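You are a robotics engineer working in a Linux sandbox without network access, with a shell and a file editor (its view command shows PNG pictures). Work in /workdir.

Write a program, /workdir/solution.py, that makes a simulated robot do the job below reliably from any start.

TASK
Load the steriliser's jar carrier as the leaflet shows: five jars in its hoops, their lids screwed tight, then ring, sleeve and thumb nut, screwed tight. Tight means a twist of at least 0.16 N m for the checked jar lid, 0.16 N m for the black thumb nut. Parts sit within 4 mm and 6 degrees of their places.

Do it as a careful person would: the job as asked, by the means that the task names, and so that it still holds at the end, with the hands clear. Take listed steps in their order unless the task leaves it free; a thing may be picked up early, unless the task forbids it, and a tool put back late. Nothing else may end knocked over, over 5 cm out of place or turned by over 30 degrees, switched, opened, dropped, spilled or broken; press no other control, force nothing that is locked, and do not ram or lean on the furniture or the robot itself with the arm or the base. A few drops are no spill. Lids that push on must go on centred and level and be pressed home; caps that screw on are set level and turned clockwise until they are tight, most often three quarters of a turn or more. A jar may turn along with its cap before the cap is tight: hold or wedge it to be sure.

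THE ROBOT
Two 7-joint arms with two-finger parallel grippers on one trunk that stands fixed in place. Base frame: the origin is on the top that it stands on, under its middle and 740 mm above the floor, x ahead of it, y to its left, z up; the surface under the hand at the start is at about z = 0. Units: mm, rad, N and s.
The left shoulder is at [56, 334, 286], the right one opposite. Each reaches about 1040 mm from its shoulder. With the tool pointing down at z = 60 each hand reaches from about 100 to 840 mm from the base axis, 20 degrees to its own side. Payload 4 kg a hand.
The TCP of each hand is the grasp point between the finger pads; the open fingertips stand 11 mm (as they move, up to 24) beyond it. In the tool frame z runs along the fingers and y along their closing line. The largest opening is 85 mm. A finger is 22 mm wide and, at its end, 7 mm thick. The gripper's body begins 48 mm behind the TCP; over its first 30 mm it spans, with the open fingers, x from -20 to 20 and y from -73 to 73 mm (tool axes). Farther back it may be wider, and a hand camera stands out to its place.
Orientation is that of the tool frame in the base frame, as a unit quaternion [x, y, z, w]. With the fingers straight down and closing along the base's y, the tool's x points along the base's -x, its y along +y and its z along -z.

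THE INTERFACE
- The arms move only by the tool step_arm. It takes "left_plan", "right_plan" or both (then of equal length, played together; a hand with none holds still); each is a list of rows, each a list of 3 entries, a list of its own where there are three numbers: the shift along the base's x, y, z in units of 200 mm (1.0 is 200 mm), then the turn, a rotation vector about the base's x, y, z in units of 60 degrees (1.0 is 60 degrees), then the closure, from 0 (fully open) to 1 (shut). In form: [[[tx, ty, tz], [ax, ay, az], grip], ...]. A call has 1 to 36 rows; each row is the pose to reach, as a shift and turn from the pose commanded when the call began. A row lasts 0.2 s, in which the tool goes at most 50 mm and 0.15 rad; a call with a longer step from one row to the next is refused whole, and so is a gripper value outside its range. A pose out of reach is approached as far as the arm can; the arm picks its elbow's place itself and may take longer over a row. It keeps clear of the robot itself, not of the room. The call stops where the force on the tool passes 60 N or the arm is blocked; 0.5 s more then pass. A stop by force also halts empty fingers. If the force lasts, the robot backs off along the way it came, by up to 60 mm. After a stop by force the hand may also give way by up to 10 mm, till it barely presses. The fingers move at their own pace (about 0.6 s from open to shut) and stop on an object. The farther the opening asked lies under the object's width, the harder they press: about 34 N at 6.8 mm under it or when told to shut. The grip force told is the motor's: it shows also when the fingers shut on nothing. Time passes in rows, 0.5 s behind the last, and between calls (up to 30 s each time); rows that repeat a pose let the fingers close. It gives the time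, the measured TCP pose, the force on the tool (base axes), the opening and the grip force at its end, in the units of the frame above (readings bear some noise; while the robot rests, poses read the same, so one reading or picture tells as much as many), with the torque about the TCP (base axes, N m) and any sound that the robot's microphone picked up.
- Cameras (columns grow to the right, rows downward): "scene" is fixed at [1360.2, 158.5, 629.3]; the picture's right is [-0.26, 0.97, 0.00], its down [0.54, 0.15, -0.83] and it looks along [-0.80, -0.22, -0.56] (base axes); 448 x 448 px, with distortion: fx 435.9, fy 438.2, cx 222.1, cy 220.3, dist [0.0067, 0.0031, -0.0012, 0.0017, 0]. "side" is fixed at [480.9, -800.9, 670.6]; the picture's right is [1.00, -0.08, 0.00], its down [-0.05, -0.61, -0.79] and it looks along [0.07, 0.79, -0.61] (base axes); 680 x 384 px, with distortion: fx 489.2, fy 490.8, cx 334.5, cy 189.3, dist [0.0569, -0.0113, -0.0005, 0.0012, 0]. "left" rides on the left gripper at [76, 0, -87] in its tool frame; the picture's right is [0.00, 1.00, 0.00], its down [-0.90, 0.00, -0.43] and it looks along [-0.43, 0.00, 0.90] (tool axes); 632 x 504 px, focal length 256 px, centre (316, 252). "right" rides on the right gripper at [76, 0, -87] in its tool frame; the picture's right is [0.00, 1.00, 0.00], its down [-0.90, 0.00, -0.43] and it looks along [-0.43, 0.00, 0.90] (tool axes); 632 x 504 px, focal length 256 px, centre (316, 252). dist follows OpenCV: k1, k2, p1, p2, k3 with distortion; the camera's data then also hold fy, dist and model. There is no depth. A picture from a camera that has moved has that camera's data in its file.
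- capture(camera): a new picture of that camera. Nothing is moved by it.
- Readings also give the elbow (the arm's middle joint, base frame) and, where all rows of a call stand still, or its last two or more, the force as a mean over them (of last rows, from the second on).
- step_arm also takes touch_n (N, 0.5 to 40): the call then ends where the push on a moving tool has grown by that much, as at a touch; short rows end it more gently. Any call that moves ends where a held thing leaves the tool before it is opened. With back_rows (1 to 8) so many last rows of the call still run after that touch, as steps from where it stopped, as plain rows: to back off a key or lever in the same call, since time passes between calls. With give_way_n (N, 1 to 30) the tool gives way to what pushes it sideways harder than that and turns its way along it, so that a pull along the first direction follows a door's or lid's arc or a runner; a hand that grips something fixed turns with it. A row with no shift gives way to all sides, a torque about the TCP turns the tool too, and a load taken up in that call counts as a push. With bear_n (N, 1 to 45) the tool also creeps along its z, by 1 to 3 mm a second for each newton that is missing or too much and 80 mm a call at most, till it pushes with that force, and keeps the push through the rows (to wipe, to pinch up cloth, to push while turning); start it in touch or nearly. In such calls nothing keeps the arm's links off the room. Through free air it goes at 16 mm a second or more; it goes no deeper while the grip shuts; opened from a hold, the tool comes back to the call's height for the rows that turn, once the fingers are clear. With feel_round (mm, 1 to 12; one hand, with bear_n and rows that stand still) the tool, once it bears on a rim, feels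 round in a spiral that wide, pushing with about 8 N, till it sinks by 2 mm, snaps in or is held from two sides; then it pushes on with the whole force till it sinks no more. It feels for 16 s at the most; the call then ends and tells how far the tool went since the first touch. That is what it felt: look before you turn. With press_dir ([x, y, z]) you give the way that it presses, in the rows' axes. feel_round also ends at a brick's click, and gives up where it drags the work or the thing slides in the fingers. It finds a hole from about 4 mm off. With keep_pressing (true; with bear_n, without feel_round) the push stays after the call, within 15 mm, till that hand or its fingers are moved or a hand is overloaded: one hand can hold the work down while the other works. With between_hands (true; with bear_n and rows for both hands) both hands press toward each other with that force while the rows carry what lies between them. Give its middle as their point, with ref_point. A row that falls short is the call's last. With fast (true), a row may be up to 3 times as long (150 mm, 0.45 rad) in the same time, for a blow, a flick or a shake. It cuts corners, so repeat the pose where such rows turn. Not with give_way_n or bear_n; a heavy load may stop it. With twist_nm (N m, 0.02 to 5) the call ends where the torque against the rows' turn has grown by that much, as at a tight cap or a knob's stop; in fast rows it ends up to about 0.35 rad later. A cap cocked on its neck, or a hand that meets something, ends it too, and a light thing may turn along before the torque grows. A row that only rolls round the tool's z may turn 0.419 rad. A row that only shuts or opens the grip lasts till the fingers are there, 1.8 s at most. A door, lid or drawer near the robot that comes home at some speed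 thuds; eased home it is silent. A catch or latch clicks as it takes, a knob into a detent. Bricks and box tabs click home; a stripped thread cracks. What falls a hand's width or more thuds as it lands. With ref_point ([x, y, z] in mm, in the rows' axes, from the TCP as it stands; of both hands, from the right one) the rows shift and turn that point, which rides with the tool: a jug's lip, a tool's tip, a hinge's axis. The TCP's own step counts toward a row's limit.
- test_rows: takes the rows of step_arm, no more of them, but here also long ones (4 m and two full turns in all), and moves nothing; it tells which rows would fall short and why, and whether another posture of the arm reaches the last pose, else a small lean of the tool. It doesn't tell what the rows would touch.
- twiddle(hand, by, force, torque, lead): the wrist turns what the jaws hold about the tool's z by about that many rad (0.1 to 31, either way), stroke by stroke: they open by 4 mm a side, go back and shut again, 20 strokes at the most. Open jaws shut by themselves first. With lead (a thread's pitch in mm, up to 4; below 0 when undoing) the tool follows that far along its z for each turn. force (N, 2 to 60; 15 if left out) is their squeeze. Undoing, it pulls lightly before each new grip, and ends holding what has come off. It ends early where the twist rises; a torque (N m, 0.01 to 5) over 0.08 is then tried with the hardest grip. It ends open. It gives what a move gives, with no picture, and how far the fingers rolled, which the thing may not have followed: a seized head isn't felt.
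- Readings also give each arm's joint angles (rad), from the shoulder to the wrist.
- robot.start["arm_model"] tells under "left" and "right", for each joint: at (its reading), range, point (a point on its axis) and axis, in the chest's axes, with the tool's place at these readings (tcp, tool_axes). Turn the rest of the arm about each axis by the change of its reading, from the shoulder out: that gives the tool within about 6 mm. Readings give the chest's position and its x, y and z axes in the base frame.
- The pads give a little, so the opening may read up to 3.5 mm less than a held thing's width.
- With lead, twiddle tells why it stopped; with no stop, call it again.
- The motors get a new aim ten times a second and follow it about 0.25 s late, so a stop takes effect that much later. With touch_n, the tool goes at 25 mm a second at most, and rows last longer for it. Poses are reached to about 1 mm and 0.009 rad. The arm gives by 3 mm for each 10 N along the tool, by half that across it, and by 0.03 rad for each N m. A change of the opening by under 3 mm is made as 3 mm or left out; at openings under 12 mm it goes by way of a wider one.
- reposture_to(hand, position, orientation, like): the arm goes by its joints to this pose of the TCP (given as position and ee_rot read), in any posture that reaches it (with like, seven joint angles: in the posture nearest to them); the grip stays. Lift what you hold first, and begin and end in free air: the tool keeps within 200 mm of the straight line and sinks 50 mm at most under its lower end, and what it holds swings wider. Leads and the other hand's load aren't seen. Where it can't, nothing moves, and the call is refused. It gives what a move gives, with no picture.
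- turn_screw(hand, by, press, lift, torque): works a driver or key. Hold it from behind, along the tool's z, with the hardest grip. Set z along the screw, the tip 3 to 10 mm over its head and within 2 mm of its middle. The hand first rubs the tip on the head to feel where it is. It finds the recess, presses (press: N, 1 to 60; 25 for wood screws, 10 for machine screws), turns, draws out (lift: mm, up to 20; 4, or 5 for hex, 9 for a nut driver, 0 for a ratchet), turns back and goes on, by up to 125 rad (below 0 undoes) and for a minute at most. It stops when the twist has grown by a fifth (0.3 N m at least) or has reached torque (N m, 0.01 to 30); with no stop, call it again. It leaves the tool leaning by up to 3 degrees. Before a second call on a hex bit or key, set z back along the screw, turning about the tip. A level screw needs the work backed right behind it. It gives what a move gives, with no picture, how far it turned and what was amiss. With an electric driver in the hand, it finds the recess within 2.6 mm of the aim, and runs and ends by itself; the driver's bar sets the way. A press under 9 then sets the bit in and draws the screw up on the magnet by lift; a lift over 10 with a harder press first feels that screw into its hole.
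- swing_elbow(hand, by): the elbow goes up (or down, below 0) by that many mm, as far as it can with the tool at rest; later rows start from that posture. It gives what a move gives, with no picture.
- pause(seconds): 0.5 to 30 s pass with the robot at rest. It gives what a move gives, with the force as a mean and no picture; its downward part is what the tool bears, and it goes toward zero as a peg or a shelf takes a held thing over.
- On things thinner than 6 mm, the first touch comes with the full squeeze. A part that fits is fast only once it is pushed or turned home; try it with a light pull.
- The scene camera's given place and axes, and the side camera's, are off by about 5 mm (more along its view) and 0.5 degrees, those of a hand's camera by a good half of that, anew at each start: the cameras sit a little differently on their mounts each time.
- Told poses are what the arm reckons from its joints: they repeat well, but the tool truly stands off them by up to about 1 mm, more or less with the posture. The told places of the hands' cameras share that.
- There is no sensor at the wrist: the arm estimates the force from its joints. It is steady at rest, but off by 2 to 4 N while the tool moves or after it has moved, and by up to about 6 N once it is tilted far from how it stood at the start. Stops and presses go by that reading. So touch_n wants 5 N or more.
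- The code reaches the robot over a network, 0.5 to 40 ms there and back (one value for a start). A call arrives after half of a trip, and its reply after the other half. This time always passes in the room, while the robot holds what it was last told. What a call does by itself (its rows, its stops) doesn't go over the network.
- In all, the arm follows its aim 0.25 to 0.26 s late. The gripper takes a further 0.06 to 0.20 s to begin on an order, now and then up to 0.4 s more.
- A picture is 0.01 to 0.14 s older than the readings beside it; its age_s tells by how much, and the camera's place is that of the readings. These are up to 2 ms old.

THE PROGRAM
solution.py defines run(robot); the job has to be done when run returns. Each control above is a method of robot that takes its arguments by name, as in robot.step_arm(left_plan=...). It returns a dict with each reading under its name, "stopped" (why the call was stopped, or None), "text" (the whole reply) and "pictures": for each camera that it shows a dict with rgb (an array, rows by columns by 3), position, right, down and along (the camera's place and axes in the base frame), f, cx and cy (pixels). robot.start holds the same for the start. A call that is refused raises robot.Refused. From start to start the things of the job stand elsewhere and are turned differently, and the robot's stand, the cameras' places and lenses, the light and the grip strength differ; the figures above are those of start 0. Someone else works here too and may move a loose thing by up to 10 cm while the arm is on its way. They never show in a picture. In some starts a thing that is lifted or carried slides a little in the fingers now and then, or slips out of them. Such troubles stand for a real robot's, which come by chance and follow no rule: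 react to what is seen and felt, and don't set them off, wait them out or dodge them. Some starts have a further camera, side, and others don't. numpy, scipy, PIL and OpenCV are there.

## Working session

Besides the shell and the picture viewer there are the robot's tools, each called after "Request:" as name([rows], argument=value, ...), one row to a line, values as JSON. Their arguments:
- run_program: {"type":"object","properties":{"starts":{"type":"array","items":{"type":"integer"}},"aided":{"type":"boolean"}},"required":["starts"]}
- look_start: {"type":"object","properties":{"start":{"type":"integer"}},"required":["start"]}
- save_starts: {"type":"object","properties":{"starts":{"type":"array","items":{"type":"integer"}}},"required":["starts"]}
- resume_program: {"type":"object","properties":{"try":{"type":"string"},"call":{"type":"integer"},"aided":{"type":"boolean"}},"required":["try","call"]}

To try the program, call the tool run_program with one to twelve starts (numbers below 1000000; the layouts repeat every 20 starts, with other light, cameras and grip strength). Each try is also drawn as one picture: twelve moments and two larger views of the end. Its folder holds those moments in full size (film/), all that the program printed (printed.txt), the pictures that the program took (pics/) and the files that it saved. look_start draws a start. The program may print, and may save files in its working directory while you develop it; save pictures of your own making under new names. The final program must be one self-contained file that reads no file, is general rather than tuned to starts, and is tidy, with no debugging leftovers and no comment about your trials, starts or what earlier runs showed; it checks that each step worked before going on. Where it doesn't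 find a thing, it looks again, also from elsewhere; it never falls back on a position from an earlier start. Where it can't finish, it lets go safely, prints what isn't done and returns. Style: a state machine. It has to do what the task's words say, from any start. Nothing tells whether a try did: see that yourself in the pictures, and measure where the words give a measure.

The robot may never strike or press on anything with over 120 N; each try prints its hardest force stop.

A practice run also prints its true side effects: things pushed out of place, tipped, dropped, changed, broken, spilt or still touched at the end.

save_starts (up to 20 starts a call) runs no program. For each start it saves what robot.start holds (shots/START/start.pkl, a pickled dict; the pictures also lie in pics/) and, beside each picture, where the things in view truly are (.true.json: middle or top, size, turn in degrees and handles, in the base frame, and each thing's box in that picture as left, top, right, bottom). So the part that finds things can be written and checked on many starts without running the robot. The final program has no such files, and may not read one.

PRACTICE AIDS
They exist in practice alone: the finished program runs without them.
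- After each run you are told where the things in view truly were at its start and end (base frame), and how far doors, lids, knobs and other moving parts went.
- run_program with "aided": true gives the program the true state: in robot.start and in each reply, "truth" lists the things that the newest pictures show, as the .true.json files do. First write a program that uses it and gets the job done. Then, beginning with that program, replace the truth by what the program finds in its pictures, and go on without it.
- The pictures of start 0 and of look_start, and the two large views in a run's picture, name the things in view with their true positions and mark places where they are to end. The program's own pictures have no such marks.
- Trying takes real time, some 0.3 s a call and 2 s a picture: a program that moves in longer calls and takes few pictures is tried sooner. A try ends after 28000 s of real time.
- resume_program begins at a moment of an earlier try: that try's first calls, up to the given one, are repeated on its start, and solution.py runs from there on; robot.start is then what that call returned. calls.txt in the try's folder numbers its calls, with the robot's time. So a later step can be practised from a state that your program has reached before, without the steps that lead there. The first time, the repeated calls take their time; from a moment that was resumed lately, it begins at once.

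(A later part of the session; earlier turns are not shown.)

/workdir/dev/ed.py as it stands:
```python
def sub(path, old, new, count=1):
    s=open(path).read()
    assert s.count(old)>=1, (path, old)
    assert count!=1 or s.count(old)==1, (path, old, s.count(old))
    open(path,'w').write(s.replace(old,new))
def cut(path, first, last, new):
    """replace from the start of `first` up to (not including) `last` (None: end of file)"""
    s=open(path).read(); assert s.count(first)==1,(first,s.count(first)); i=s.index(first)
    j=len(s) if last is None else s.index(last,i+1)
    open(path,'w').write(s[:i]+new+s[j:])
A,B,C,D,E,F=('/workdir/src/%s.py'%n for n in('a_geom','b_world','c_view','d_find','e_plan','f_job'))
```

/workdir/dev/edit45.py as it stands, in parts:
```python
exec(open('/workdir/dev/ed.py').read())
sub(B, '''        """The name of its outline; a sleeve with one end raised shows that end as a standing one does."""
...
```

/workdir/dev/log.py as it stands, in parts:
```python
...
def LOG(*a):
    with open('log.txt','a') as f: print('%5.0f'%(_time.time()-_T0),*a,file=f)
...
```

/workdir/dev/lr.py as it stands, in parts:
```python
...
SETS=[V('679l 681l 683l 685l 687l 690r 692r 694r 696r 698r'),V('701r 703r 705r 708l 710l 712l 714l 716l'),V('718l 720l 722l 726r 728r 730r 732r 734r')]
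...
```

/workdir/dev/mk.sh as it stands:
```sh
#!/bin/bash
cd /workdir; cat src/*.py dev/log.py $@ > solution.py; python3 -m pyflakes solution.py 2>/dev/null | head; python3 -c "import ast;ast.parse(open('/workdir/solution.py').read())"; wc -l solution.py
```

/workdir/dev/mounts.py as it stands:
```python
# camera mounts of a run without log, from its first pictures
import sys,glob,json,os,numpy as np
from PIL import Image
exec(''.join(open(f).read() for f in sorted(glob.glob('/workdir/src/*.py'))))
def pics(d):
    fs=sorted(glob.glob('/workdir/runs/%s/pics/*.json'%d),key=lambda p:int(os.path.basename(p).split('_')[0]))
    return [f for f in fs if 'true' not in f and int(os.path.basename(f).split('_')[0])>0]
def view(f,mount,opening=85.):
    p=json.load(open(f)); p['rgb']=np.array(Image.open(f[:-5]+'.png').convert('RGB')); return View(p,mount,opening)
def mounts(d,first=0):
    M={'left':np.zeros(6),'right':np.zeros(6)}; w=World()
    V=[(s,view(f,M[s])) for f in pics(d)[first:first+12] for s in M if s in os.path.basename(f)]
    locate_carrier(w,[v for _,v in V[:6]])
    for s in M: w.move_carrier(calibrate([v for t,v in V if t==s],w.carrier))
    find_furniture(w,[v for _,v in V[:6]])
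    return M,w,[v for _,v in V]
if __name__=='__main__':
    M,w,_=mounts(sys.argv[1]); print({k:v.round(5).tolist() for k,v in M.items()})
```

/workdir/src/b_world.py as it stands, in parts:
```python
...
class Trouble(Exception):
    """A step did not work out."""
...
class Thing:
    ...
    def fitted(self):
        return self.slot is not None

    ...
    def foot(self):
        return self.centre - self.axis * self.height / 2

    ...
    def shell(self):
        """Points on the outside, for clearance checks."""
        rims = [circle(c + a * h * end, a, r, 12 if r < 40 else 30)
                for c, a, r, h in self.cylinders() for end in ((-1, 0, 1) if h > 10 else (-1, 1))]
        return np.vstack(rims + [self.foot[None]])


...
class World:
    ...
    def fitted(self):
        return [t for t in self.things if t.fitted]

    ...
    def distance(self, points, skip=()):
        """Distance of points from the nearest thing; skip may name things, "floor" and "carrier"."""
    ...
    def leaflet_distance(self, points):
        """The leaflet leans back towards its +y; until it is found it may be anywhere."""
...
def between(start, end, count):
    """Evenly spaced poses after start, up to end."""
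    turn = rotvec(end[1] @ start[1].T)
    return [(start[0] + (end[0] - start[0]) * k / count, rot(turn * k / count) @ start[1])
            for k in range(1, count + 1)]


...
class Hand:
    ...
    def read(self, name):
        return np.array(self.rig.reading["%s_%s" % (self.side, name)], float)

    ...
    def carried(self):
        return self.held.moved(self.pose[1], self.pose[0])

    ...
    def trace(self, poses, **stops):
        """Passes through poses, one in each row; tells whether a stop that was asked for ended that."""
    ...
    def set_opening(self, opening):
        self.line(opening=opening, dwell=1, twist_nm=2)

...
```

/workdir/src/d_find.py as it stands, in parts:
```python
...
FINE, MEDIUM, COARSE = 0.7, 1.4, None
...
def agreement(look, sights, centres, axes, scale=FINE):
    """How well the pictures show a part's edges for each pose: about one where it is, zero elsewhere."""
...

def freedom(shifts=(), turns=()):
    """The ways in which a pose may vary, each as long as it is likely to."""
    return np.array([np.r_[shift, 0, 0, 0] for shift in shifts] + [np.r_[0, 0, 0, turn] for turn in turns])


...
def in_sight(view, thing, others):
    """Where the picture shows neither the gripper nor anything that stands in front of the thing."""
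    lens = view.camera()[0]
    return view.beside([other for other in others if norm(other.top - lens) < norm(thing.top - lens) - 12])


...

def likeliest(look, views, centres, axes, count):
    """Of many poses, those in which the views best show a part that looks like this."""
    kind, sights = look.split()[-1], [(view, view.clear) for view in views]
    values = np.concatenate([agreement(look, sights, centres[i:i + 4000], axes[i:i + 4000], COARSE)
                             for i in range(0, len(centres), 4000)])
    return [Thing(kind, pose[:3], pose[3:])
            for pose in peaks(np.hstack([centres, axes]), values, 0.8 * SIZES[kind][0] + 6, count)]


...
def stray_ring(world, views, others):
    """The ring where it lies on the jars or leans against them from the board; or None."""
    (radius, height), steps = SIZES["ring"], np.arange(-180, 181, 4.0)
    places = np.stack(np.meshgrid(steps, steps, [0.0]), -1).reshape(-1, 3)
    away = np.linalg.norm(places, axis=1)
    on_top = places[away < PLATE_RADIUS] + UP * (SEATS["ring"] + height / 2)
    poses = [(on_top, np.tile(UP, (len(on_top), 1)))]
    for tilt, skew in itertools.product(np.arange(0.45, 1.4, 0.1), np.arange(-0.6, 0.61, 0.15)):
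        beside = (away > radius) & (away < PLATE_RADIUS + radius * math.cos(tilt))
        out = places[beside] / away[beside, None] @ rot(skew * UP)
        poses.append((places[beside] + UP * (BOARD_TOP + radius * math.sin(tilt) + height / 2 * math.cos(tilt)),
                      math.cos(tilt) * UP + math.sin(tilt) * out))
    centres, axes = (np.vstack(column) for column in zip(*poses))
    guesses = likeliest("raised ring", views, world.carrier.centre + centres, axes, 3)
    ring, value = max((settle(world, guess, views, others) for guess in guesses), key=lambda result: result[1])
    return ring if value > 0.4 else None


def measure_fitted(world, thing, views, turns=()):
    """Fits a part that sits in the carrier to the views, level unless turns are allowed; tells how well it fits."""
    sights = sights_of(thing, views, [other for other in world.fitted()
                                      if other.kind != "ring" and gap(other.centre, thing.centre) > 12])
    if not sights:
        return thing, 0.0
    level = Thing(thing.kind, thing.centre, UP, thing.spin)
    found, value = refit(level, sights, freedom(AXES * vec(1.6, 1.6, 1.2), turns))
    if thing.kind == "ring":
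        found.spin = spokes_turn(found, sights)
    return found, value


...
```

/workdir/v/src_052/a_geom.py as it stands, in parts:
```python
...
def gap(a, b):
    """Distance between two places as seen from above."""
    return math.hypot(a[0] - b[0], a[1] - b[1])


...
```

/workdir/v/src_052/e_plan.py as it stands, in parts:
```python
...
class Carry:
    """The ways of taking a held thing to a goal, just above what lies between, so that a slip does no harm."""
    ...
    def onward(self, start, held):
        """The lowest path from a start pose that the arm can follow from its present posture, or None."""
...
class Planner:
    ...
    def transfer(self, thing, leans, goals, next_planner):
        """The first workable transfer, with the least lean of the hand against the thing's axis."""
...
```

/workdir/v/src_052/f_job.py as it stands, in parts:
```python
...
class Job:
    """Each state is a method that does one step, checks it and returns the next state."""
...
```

```bash
cd /workdir && cat > dev/lr7.py <<'EOF'
exec(open('/workdir/dev/lr.py').read().split("if __name__=='__main__':\n  for")[0])
print('carrier',w.carrier.centre,'leaflet',w.leaflet.centre,math.degrees(w.leaflet.yaw))
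_s=settle
def settle(world,g,views,others):
    r=_s(world,g,views,others); t=r[0]
    per=[float(agreement(t.look,[(v,in_sight(v,t,others))],t.centre[None],t.axis[None])[0]) for v in views]
    print('    ',g,'->',t,'%.2f'%r[1],'leaflet %.0f'%w.leaflet_distance(t.shell()).min(),'lids %.0f'%min(w.distance(t.shell(),['floor','carrier'])),np.round(per,2)); return r
for views in SETS:
    t=time.time(); print(stray_ring(w,views,w.fitted()),round(time.time()-t,1))
EOF
python3 dev/lr7.py
```

```text
carrier [ 487.59101907 -123.04637757    0.        ] leaflet [221.4392687  -42.04483404   0.        ] 89.24425735312592
     ring at (503.6, -3.0, 65.5), tilted 37 deg to 74 -> ring at (502.4, -2.9, 66.4), tilted 40 deg to 76 0.81 leaflet 120 lids 2 [0.9  0.86 0.   0.65 0.7  0.48 0.38 0.74 0.64 0.36]
     ring at (363.6, -143.0, 85.7), tilted 72 deg to -179 -> ring at (366.6, -147.0, 85.2), tilted 74 deg to -180 1.00 leaflet 35 lids 18 [0. 0. 0. 0. 0. 0. 0. 0. 0. 1.]
     ring at (355.6, -75.0, 78.6), tilted 54 deg to 177 -> ring at (355.4, -74.3, 75.2), tilted 56 deg to 179 0.57 leaflet 3 lids 3 [0.25 0.   0.22 0.13 0.   0.21 0.68 0.23 1.49 0.15]
ring at (366.6, -147.0, 85.2), tilted 74 deg to -180 7.6
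     ring at (367.6, -123.0, 85.7), tilted 72 deg to 180 -> ring at (373.0, -130.5, 84.5), tilted 69 deg to -180 0.90 leaflet 35 lids 8 [0.  0.  0.9 0.  0.  0.  0.  0. ]
     ring at (407.6, -175.0, 86.6), tilted 77 deg to -147 -> ring at (408.1, -171.2, 87.8), tilted 78 deg to -151 0.42 leaflet 68 lids 7 [0.   0.   0.43 0.   0.   0.   0.   0.  ]
     ring at (359.6, -55.0, 78.6), tilted 54 deg to 178 -> ring at (357.2, -57.2, 79.6), tilted 56 deg to 179 0.58 leaflet 6 lids 6 [1.21 0.   0.24 0.2  0.   0.47 0.31 0.  ]
ring at (373.0, -130.5, 84.5), tilted 69 deg to -180 6.2
     ring at (399.6, -63.0, 86.6), tilted 77 deg to 171 -> ring at (401.6, -61.2, 87.3), tilted 80 deg to 167 0.21 leaflet 71 lids 1 [0.24 0.19 0.   0.   0.   0.   0.21 0.  ]
     ring at (503.6, -3.0, 65.5), tilted 37 deg to 74 -> ring at (502.5, -2.9, 67.0), tilted 40 deg to 76 0.76 leaflet 120 lids 2 [0.78 0.68 0.79 0.37 0.34 0.57 0.56 0.72]
     ring at (355.6, -167.0, 78.6), tilted 54 deg to -179 -> ring at (348.7, -165.9, 74.0), tilted 59 deg to 179 0.61 leaflet -0 lids -0 [0.6  0.   0.   0.   0.24 0.21 0.32 1.61]
ring at (502.5, -2.9, 67.0), tilted 40 deg to 76 6.2
```

```bash
cd /workdir && cat > dev/edit46.py <<'EOF'
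exec(open('/workdir/dev/ed.py').read())
sub(D,'''def freedom(shifts=(), turns=()):''','''def consensus(look, sights, centres, axes, scale=FINE):
    """The agreement that half of the pictures reach, each by itself."""
    return np.median([agreement(look, [sight], centres, axes, scale) for sight in sights], axis=0)


def freedom(shifts=(), turns=()):''')
sub(D,'def likeliest(look, views, centres, axes, count):','def likeliest(look, views, centres, axes, count, judge=agreement):')
sub(D,'np.concatenate([agreement(look, sights, centres[i:i + 4000]','np.concatenate([judge(look, sights, centres[i:i + 4000]')
cut(D,'''    guesses = likeliest("raised ring"''','''def measure_fitted''','''    rings = [settle(world, guess, views, others)[0]
             for guess in likeliest("raised ring", views, world.carrier.centre + centres, axes, 3, consensus)]
    values = [consensus(ring.look, [(view, in_sight(view, ring, others)) for view in views],
                        ring.centre[None], ring.axis[None])[0] for ring in rings]
    return rings[int(np.argmax(values))] if max(values) > 0.33 else None


''')
EOF
python3 dev/edit46.py && python3 dev/lr7.py
```

```text
carrier [ 487.59101907 -123.04637757    0.        ] leaflet [221.4392687  -42.04483404   0.        ] 89.24425735312592
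     ring at (503.6, -3.0, 65.5), tilted 37 deg to 74 -> ring at (502.4, -2.9, 66.4), tilted 40 deg to 76 0.81 leaflet 120 lids 2 [0.9  0.86 0.   0.65 0.7  0.48 0.38 0.74 0.64 0.36]
     ring at (363.6, -83.0, 74.9), tilted 49 deg to 179 -> ring at (359.0, -86.4, 74.8), tilted 52 deg to 179 0.51 leaflet 4 lids 4 [0.3  1.33 0.38 0.21 0.5  0.2  0.34 0.18 0.49 0.19]
     ring at (359.6, -163.0, 78.6), tilted 54 deg to 172 -> ring at (355.0, -167.0, 76.6), tilted 56 deg to 179 0.64 leaflet 4 lids 4 [0.08 0.   0.   0.13 0.   0.17 0.74 0.27 1.66 0.12]
ring at (502.4, -2.9, 66.4), tilted 40 deg to 76 6.7
     ring at (355.6, -135.0, 78.6), tilted 54 deg to 177 -> ring at (352.8, -140.0, 74.8), tilted 56 deg to 179 0.67 leaflet 1 lids 1 [1.31 0.   0.35 0.25 0.   0.5  0.31 0.  ]
     ring at (503.6, -3.0, 65.5), tilted 37 deg to 74 -> ring at (502.4, -3.0, 66.9), tilted 40 deg to 76 0.78 leaflet 120 lids 2 [0.56 0.48 0.61 0.81 0.78 0.57 0.91 0.84]
     ring at (363.6, -39.0, 74.9), tilted 49 deg to -180 -> ring at (361.1, -37.2, 73.8), tilted 52 deg to 179 0.60 leaflet 4 lids 4 [0.36 0.02 0.13 0.17 0.34 0.21 0.16 1.63]
ring at (502.4, -3.0, 66.9), tilted 40 deg to 76 5.5
     ring at (503.6, -3.0, 65.5), tilted 37 deg to 74 -> ring at (502.5, -2.9, 67.0), tilted 40 deg to 76 0.76 leaflet 120 lids 2 [0.78 0.68 0.79 0.37 0.34 0.57 0.56 0.72]
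     ring at (351.6, -103.0, 78.6), tilted 54 deg to -180 -> ring at (350.4, -102.7, 75.3), tilted 59 deg to 179 0.59 leaflet 1 lids 1 [0.6  0.   0.   0.   0.22 0.19 0.18 1.52]
     ring at (355.6, -179.0, 78.6), tilted 54 deg to 177 -> ring at (349.8, -178.8, 76.4), tilted 58 deg to 179 0.57 leaflet 2 lids 2 [0.65 0.   0.   1.05 0.24 0.22 0.3  1.15]
ring at (502.5, -2.9, 67.0), tilted 40 deg to 76 5.4
```

```bash
cd /workdir && sed -i 's/if max(values) > 0.33 else None/if max(values) > 0.4 else None/' src/d_find.py && cat > dev/mk335.py <<'EOF'
exec(open('/workdir/dev/lr.py').read().split("if __name__=='__main__':\n  for")[0])
things=[dict(kind=t.kind,centre=list(map(float,t.centre)),axis=[0,0,1.],spin=0.,slot=t.slot,tight=t.kind=='lid',screwed=t.kind=='lid') for t in w.things]
fl=lambda f:(*f.centre[:2].tolist(),f.yaw)
pickle.dump(dict(things=things,carrier=fl(w.carrier),board=fl(w.board),leaflet=fl(w.leaflet),mounts={k:v.tolist() for k,v in M.items()},hand='left'),open('/tmp/st335.pkl','wb'))
ring=stray_ring(w,SETS[0],w.fitted()); print(ring, math.degrees(ring.spin))
EOF
python3 dev/mk335.py && python3 dev/hook.py /tmp/st335.pkl survey > /tmp/hook.py && bash dev/mk.sh /tmp/hook.py; sed -n 1,60p dev/mock2.py | cut -c1-220; python3 dev/sheet.py 057_start335 679l:316,230,420 683l:316,230,420 685l:316,230,420
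```

```text
ring at (502.4, -2.9, 66.4), tilted 40 deg to 76 33.231552117587746
2628 solution.py
# mock with things leaning on the board's edge at random places
exec(open('/workdir/dev/mock.py').read().replace("if __name__=='__main__':\n  for s in map(int,sys.argv[1:]):\n    t0","if False:\n  for s in []:\n    t0"))
for s in map(int,sys.argv[1:]):
    t0=time.time(); M=Mock(s%20); M.seq=[]; w=M.w; rg=np.random.default_rng(s)
    sl=w.of('sleeve')[0]
    for k in range(200):
        side=rg.integers(4); loc=[(356,rg.uniform(-150,150)),(-356,rg.uniform(-150,150)),(rg.uniform(-320,320),181),(rg.uniform(-320,320),-181)][side]
        p=w.board.to_base((*loc,0)); inw=w.board.yaw+[np.pi,0,-np.pi/2,np.pi/2][side]+rg.uniform(-.4,.4)
        if w.distance((p+UP*20)[None],[sl,'floor'])[0]>45 and gap(p,sl.centre)<220: break
    sl.adopt(Thing('sleeve',p+UP*17.5,np.cos(.45)*heading(inw)+np.sin(.45)*UP)); txt=str(sl)
    M.job=Job(M); out=io.StringIO()
    with contextlib.redirect_stdout(out): M.job.run()
    msgs=collections.Counter(l for l in out.getvalue().split('\n') if l and 'is loaded' not in l)
    print(s%20,txt,'sim %.0f cpu %.0f tr %d'%(M.t,time.time()-t0,M.job.transfers),M.warn[:3] or '',dict(msgs) or '',flush=True)
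```

View /workdir/v/t.png

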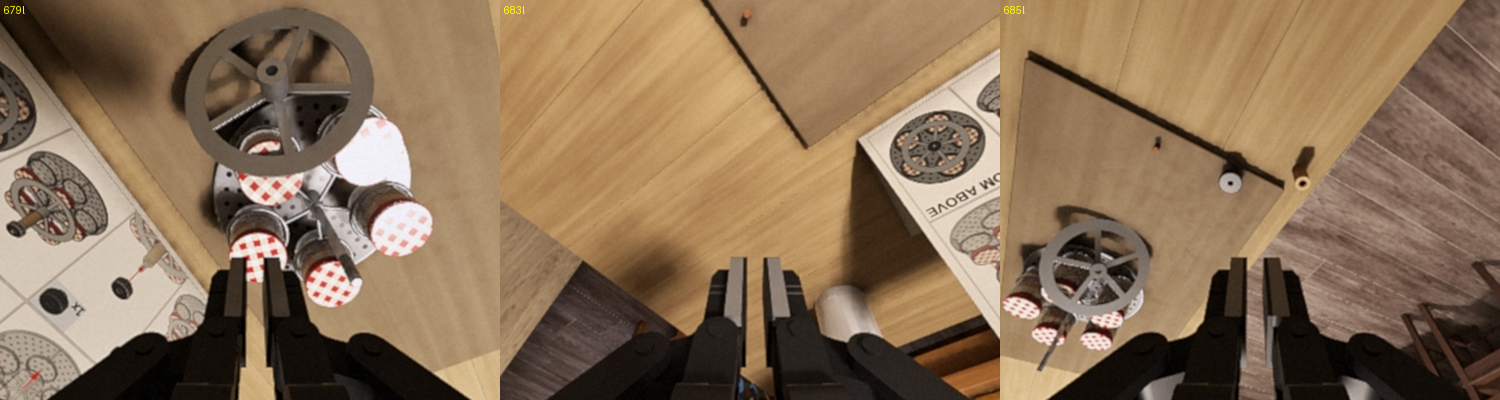

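Request:
resume_program(try="057_start335", call=628)

```text
start 335: the program ran to its end; ended at 1529 s after 143 calls; force stops 0; side effects: none; picture: runs/058_start335/film.png
truly, at the start (base frame, mm): jar carrier middle [487.0, -123.0, 92.0], turned 90.0 degrees; small rillettes jar middle [590.0, -361.0, 45.0], turned 91.0 degrees; small rillettes jar middle [677.0, -294.0, 45.0], turned -117.0 degrees; small rillettes jar middle [552.0, -287.0, 45.0], turned -173.0 degrees; small rillettes jar middle [461.0, -337.0, 45.0], turned -103.0 degrees; small rillettes jar middle [489.0, -424.0, 45.0], turned 16.0 degrees; clamping ring middle [521.0, 83.0, 23.0], turned 90.0 degrees; wooden sleeve middle [693.0, 254.0, 20.0], turned -131.0 degrees; checked jar lid middle [695.0, -149.0, 17.0], turned 78.0 degrees; checked jar lid middle [695.0, -44.0, 16.0], turned 135.0 degrees; checked jar lid middle [396.0, 91.0, 17.0], turned 18.0 degrees; checked jar lid middle [660.0, 77.0, 17.0], turned 94.0 degrees; checked jar lid middle [461.0, 281.0, 5.0], turned -173.0 degrees; black thumb nut middle [614.0, 202.0, 21.0], turned -167.0 degrees; jar board middle [522.0, -123.0, 13.0], turned 90.0 degrees; leaflet middle [221.0, -43.0, 133.0], turned 89.0 degrees
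truly, at the end (base frame, mm): jar carrier middle [488.0, -123.0, 92.0], turned 90.0 degrees; small rillettes jar middle [542.0, -84.0, 53.0], turned 108.0 degrees; small rillettes jar middle [469.0, -185.0, 53.0], turned -153.0 degrees; small rillettes jar middle [421.0, -124.0, 53.0], turned -176.0 degrees; small rillettes jar middle [467.0, -61.0, 53.0], turned 113.0 degrees; small rillettes jar middle [542.0, -161.0, 53.0], turned -73.0 degrees; clamping ring middle [488.0, -122.0, 99.0], turned 89.0 degrees; wooden sleeve middle [488.0, -123.0, 130.0], turned -145.0 degrees; checked jar lid middle [469.0, -185.0, 83.0], turned 125.0 degrees; checked jar lid middle [542.0, -161.0, 83.0], turned -56.0 degrees; checked jar lid middle [467.0, -61.0, 83.0], turned 18.0 degrees; checked jar lid middle [421.0, -124.0, 83.0], turned -106.0 degrees; checked jar lid middle [542.0, -84.0, 83.0], turned -87.0 degrees; black thumb nut middle [488.0, -123.0, 160.0], turned 168.0 degrees
carry: the left hand did not get where it was sent (stopped in row 7 (left hand): the held thing left the tool; the commanded pose is now the measured one)
The carrier is loaded. Twists in N m: lid 0.50, lid 0.50, lid 0.50, lid 0.50, lid 0.50, nut 0.25
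```

```bash
cd /workdir && grep -n "STATE\|TROUBLE\|search_parts\|measure_held\|END" runs/058_start335/log.txt | cut -c1-230
```

```text
1: 1372 STATE survey 
138: 1412   search_parts no ring
139: 1413   search_parts nut at (613.4, 203.2, 20.5), tilted 0 deg v0.00 
140: 1416   search_parts sleeve at (692.3, 254.5, 20.0), tilted 0 deg v0.00 
141: 1423 STATE choose 
143: 1435 STATE fetch left ring at (502.0, -4.0, 66.6), tilted 38 deg -> ring at (560.5, 82.6, 23.0), tilted 0 deg slot None lean 0
147: 1448   search_parts ring at (502.2, -3.3, 65.6), tilted 39 deg v0.00 
150: 1450   search_parts ring at (502.3, -3.1, 65.8), tilted 40 deg v0.00 
154: 1457 STATE carry 
156: 1464 STATE set_down 
160: 1469 STATE choose 
161: 1470 STATE inspect 
180: 1474 STATE choose 
181: 1474 STATE fetch left ring at (560.8, 81.7, 23.0), tilted 0 deg -> ring at (487.7, -123.0, 99.3), tilted 0 deg slot 0 lean 0
185: 1478   search_parts ring at (559.6, 81.6, 23.0), tilted 0 deg v0.00 
188: 1480   search_parts ring at (559.7, 81.5, 23.0), tilted 0 deg v0.00 
193: 1485 STATE carry 
195: 1488 TROUBLE carry the left hand did not get where it was sent (stopped in row 7 (left hand): the held thing left the tool; the commanded pose is now the measured one) 
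196: 1488 STATE recover 
198: 1488 STATE survey 
367: 1534   search_parts ring at (525.8, 42.8, 23.0), tilted 0 deg v0.00 
368: 1535   search_parts nut at (613.4, 202.8, 20.5), tilted 0 deg v0.00 
369: 1538   search_parts sleeve at (692.9, 254.5, 20.0), tilted 0 deg v0.00 
370: 1538 STATE choose 
372: 1548 STATE inspect 
392: 1554 STATE choose 
393: 1555 STATE fetch left ring at (525.8, 42.8, 23.0), tilted 0 deg -> ring at (487.7, -122.6, 99.3), tilted 0 deg slot 0 lean 0
398: 1559   search_parts ring at (526.2, 41.9, 27.2), tilted 2 deg v0.00 
401: 1562   search_parts ring at (526.3, 42.1, 27.3), tilted 2 deg v0.00 
406: 1570 STATE carry 
408: 1576 STATE insert 
410: 1577   measure_held ring at (487.4, -123.2, 193.8), tilted 0 deg v0.41 d[0.0 0.0 0.0] 
421: 1590 STATE inspect 
434: 1594 STATE choose 
435: 1595 STATE fetch left sleeve at (692.9, 254.5, 20.0), tilted 0 deg -> sleeve at (488.1, -122.8, 130.3), tilted 0 deg slot 0 lean 0
440: 1599   search_parts sleeve at (692.9, 254.4, 20.0), tilted 0 deg v0.00 
443: 1601   search_parts sleeve at (692.6, 254.6, 20.0), tilted 0 deg v0.00 
448: 1606 STATE carry 
450: 1612 STATE insert 
452: 1613   measure_held sleeve at (488.2, -122.8, 203.2), tilted 0 deg v0.58 d[0.0 0.0 0.0] 
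459: 1623 STATE inspect 
472: 1628 STATE choose 
473: 1628 STATE fetch left nut at (613.4, 202.8, 20.5), tilted 0 deg -> nut at (488.0, -122.6, 167.5), tilted 0 deg slot 0 lean 0
478: 1634   search_parts nut at (613.6, 202.8, 20.5), tilted 0 deg v0.00 
481: 1636   search_parts nut at (613.7, 202.6, 20.5), tilted 0 deg v0.00 
486: 1641 STATE carry 
488: 1649 STATE insert 
490: 1650   measure_held nut at (487.9, -122.5, 192.3), tilted 0 deg v0.24 d[0.0 0.0 0.0] 
495: 1654 STATE screw_nut 
506: 1978 STATE inspect 
518: 1982 STATE choose 
519: 1982 STATE leave 
522: 1990 END troubles 1
```

View /workdir/runs/058_start335/film.png

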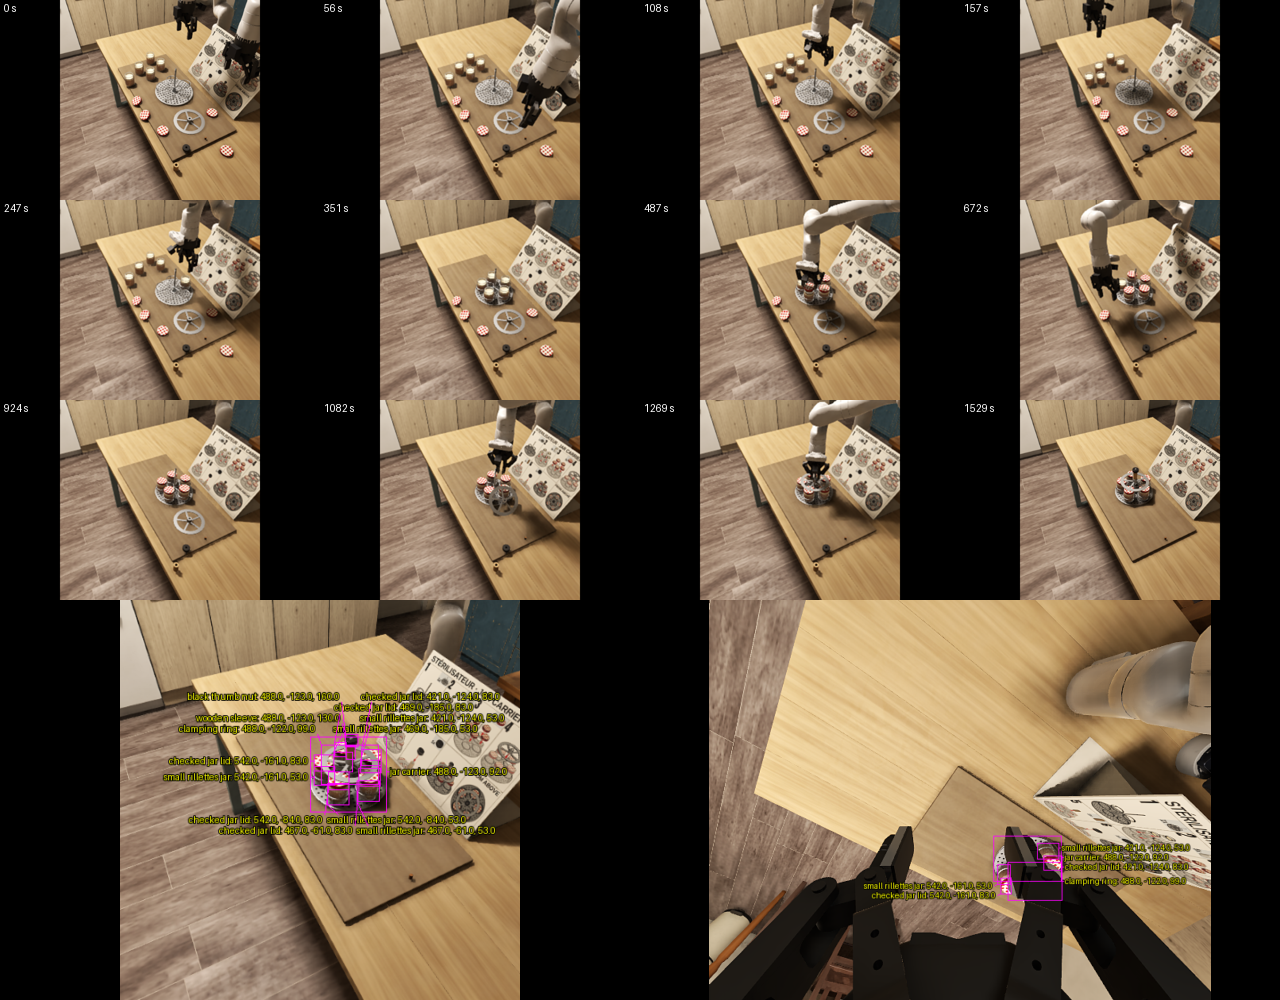

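```bash
cd /workdir && sed -n 400,500p runs/058_start335/log.txt | grep -v "measure_fitted\|match_holes" | cut -c1-170; ls runs/058_start335/*.pkl; cat dev/drops.py | head -30 | cut -c1-200
```

```text
 1561    #79 capture 28
 1562   search_parts ring at (526.3, 42.1, 27.3), tilted 2 deg v0.00 
 1562    #80 step l t1254 [527.3 44.5 80.5] yaw -120 tilt 2.7 Fz -0.1 Tz 0.27 w 45.1 0.2     
 1565    #81 step l t1256 [525.9 43.3 53.6] yaw -120 tilt 2.5 Fz 0.0 Tz 0.24 w 45.1 0.0 touch_n=10    
 1570    #82 step l t1258 [526.4 43.1 54.0] yaw -120 tilt 2.5 Fz 0.2 Tz 0.16 w 21.6 30.6 twist_nm=2    
 1570    #83 capture 29
 1570 STATE carry 
 1576    #84 step l t1262 [487.3 -123.3 220.5] yaw -123 tilt 0.1 Fz -0.8 Tz 0.0 w 21.6 30.6     
 1576 STATE insert 
 1576    #85 capture 30
 1577   measure_held ring at (487.4, -123.2, 193.8), tilted 0 deg v0.41 d[0.0 0.0 0.0] 
 1579    #86 step l t1264 [487.4 -122.9 220.9] yaw -124 tilt 0.1 Fz -1.6 Tz 0.08 w 21.6 30.3     
 1587    #87 step l t1269 [488.0 -122.8 125.9] yaw -124 tilt 0.2 Fz -0.4 Tz 0.17 w 21.6 30.2 touch_n=6     stopped in row 21 (left hand): the force on the tool changed by
 1589    #88 step l t1270 [488.0 -122.8 125.8] yaw -124 tilt 0.1 Fz -0.3 Tz 0.16 w 32.8 0.1 twist_nm=2    
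 1590    #89 step l t1271 [487.5 -122.5 215.9] yaw -124 tilt 0.2 Fz -0.5 Tz -0.02 w 32.8 0.1 twist_nm=2    
 1590 STATE inspect 
 1591    #90 repo l t1272 [441.3 -106.4 240.0] yaw -140 tilt 0.4 Fz -0.6 Tz 0.18 w 32.8 0.1     
 1592    #91 repo l t1274 [441.5 -106.1 214.9] yaw -140 tilt 0.3 Fz 1.8 Tz 0.25 w 32.8 0.0     
 1593    #92 capture 31
 1593    #93 step l t1275 [495.4 -171.3 215.7] yaw -140 tilt 0.2 Fz -0.1 Tz 0.02 w 32.8 0.0     
 1594    #94 capture 32
 1594 STATE choose 
 1595 STATE fetch left sleeve at (692.9, 254.5, 20.0), tilted 0 deg -> sleeve at (488.1, -122.8, 130.3), tilted 0 deg slot 0 lean 0
 1596    #95 step l t1277 [495.6 -171.1 215.0] yaw -140 tilt 0.2 Fz -0.6 Tz -0.01 w 40.0 0.0 twist_nm=2    
 1597    #96 repo l t1278 [496.0 -171.7 239.5] yaw -140 tilt 0.2 Fz 0.5 Tz 0.15 w 40.0 0.0     
 1599    #97 repo l t1280 [724.7 286.9 155.2] yaw -45 tilt 0.3 Fz -0.4 Tz 0.23 w 40.0 0.0     
 1599    #98 capture 33
 1599   search_parts sleeve at (692.9, 254.4, 20.0), tilted 0 deg v0.00 
 1600    #99 step l t1282 [692.6 254.3 101.2] yaw -45 tilt 0.2 Fz 1.3 Tz 0.14 w 40.0 0.0     
 1601    #100 capture 34
 1601   search_parts sleeve at (692.6, 254.6, 20.0), tilted 0 deg v0.00 
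 1602    #101 step l t1283 [692.7 254.9 72.5] yaw -45 tilt 0.3 Fz 2.3 Tz 0.16 w 40.0 0.0     
 1603    #102 step l t1284 [692.6 254.9 45.7] yaw -45 tilt 0.3 Fz 0.6 Tz 0.18 w 40.0 0.0 touch_n=10    
 1605    #103 step l t1286 [692.7 254.8 45.9] yaw -45 tilt 0.3 Fz 0.6 Tz 0.14 w 20.0 31.0 twist_nm=2    
 1606    #104 capture 35
 1606 STATE carry 
 1612    #105 step l t1292 [488.2 -122.8 229.1] yaw -60 tilt 0.4 Fz -0.8 Tz 0.1 w 20.0 31.1     
 1612 STATE insert 
 1613    #106 capture 36
 1613   measure_held sleeve at (488.2, -122.8, 203.2), tilted 0 deg v0.58 d[0.0 0.0 0.0] 
 1614    #107 step l t1293 [488.2 -122.7 228.9] yaw -60 tilt 0.4 Fz -0.7 Tz 0.11 w 20.0 30.7     
 1621    #108 step l t1297 [487.3 -122.7 156.0] yaw -60 tilt 0.4 Fz 1.2 Tz 0.17 w 20.0 31.1 touch_n=6     stopped in row 17 (left hand): the force on the tool changed by 
 1623    #109 step l t1298 [487.4 -122.8 155.8] yaw -60 tilt 0.4 Fz 0.3 Tz 0.19 w 30.7 0.1 twist_nm=2    
 1623    #110 step l t1299 [488.4 -123.1 215.3] yaw -60 tilt 0.4 Fz 0.9 Tz 0.19 w 30.7 0.1 twist_nm=2    
 1623 STATE inspect 
 1625    #111 repo l t1301 [537.0 -123.3 239.6] yaw -60 tilt 0.1 Fz -0.5 Tz 0.06 w 30.7 0.0     
 1626    #112 repo l t1302 [536.9 -124.4 214.9] yaw -60 tilt 0.2 Fz 2.1 Tz -0.04 w 30.7 0.1     
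 1626    #113 capture 37
 1627    #114 step l t1303 [464.6 -164.6 214.7] yaw -60 tilt 0.3 Fz 1.2 Tz 0.14 w 30.7 0.0     
 1628    #115 capture 38
 1628 STATE choose 
 1628 STATE fetch left nut at (613.4, 202.8, 20.5), tilted 0 deg -> nut at (488.0, -122.6, 167.5), tilted 0 deg slot 0 lean 0
 1630    #116 step l t1304 [464.3 -165.1 214.7] yaw -60 tilt 0.0 Fz 1.2 Tz 0.12 w 49.6 0.0 twist_nm=2    
 1631    #117 repo l t1305 [464.2 -165.3 239.6] yaw -60 tilt 0.0 Fz -0.3 Tz -0.02 w 49.6 0.0     
 1633    #118 repo l t1308 [645.2 235.2 150.7] yaw -45 tilt 0.3 Fz 0.4 Tz -0.04 w 49.6 0.0     
 1634    #119 capture 39
 1634   search_parts nut at (613.6, 202.8, 20.5), tilted 0 deg v0.00 
 1635    #120 step l t1310 [613.8 203.0 95.4] yaw -45 tilt 0.3 Fz -0.8 Tz 0.06 w 49.9 0.1     
 1635    #121 capture 40
 1636   search_parts nut at (613.7, 202.6, 20.5), tilted 0 deg v0.00 
 1637    #122 step l t1311 [613.8 203.0 66.0] yaw -45 tilt 0.3 Fz -0.1 Tz 0.22 w 49.6 0.1     
 1638    #123 step l t1312 [613.6 203.1 40.1] yaw -45 tilt 0.4 Fz 0.6 Tz 0.33 w 49.6 0.0 touch_n=10    
 1641    #124 step l t1314 [613.4 203.1 40.0] yaw -45 tilt 0.3 Fz 0.9 Tz 0.29 w 32.0 30.0 twist_nm=2    
 1641    #125 capture 41
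 1641 STATE carry 
 1649    #126 step l t1319 [487.7 -122.0 211.8] yaw -75 tilt 0.2 Fz -2.1 Tz 0.19 w 32.0 30.1     
 1649 STATE insert 
 1649    #127 capture 42
 1650   measure_held nut at (487.9, -122.5, 192.3), tilted 0 deg v0.24 d[0.0 0.0 0.0] 
 1651    #128 step l t1320 [487.8 -121.8 211.5] yaw -75 tilt 0.2 Fz -2.2 Tz 0.19 w 32.0 30.8     
 1654    #129 step l t1322 [487.9 -122.3 186.3] yaw -75 tilt 0.3 Fz 2.9 Tz 0.17 w 32.0 30.5 touch_n=6     stopped in row 7 (left hand): the force on the tool changed by a
 1654 STATE screw_nut 
 1774    #130 twid l t1388 [488.0 -123.0 182.2] yaw -26 tilt 0.2 Fz 0.2 Tz 0.0 w 48.0 0.0 by=20 lead=1.5 torque=0.25 force=15     fingers rolled: 17.977 strokes: 6
 1876    #131 twid l t1448 [488.0 -123.2 179.4] yaw -45 tilt 0.4 Fz -0.3 Tz 0.09 w 48.0 0.0 by=20 lead=1.5 torque=0.25 force=15     fingers rolled: 12.915 strokes: 5
 1951    #132 twid l t1498 [487.9 -123.1 177.7] yaw 108 tilt 0.3 Fz 0.4 Tz 0.12 w 47.7 0.0 by=20 lead=1.5 torque=0.25 force=15     fingers rolled: 6.51 strokes: 5 stopped
 1972    #133 twid l t1510 [487.9 -123.4 177.9] yaw 95 tilt 0.0 Fz -0.7 Tz 0.19 w 47.2 0.0 by=20 lead=1.5 torque=0.25 force=15     fingers rolled: 0.035 strokes: 2 stoppe
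 1973    #134 step l t1510 [488.1 -122.4 206.8] yaw 95 tilt 0.0 Fz -0.7 Tz 0.12 w 47.2 0.0 twist_nm=2    
runs/058_start335/state_115.pkl
runs/058_start335/state_142.pkl
runs/058_start335/state_18.pkl
runs/058_start335/state_31.pkl
runs/058_start335/state_35.pkl
runs/058_start335/state_67.pkl
runs/058_start335/state_73.pkl
runs/058_start335/state_94.pkl
import sys,re,glob
for d in sorted(glob.glob('runs/0[23]*_start*/log.txt')):
    if int(d[5:8])<24: continue
    kind=None
    for l in open(d):
        m=re.search(r'STATE fetch \w+ (\w+)',l)
        if m: kind=m.group(1)
        m=re.search(r'STATE (\w+)',l)
        if m: st=m.group(1)
        if 'left the tool' in l and '#' in l:
            z=re.search(r'\[(\S+) (\S+) (\S+)\]',l).group(3); print(d[5:-8],kind,st,z,end=' | ')
        if 'TROUBLE insert' in l: print(d[5:-8],kind,'*'+l.split('the '+kind)[-1].strip()[:14],end=' | ')
```

```bash
cd /workdir && cat > dev/stage.py <<'EOF'

# practice only: the hand lets parts go above the carrier, to try the search and the recovery
_carry=Job.carry; _TODO={'ring':1,'sleeve':2,'nut':2}
def carry(self):
    hand,goal=self.hand,self.transfer.goal; self._now='carry'
    if goal.fitted and _TODO.get(goal.kind):
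        _TODO[goal.kind]-=1
        rg=np.random.default_rng(int(abs(self.world.carrier.centre[0]*1000))+len(_REC))
        path=Carry(hand,hand.load,goal).onward(hand.aim,hand.held)
        r=rg.uniform(15,135) if goal.kind=='ring' else rg.uniform(15,105)
        dense=[p for a,b in zip(path,path[1:]) for p in between(a,b,4)]
        i=next(i for i,p in enumerate(dense) if gap(p[0],self.world.carrier.centre)<r)
        hand.trace(path[:i//4+1]+[dense[i]])
        LOG('STAGED',goal.kind,'r %.0f'%r,hand.carried)
        hand.set_opening(hand.opening+9)
        raise Trouble('staged %s at r %.0f, z %.0f'%(goal.kind,r,hand.carried.foot[2]))
    return _carry(self)
Job.carry=carry
def hold_jar(self):
    self.thing.twist=0.5
    return self.choose
Job.hold_jar=hold_jar
_fp=find_parts
def find_parts(world,views):
    _fp(world,views)
    if _JOB[0].troubles: LOG('FOUND',[t for t in world.things if not t.fitted],'TRUE',[(t['k'],t['centre'],t['foot_top_z'],t['tilt']) for t in _TRUTH if t['k'] in('ring','sleeve','nut')])
MOST_SEARCHES=3
EOF
bash dev/mk.sh dev/stage.py
```

```text
2643 solution.py
```

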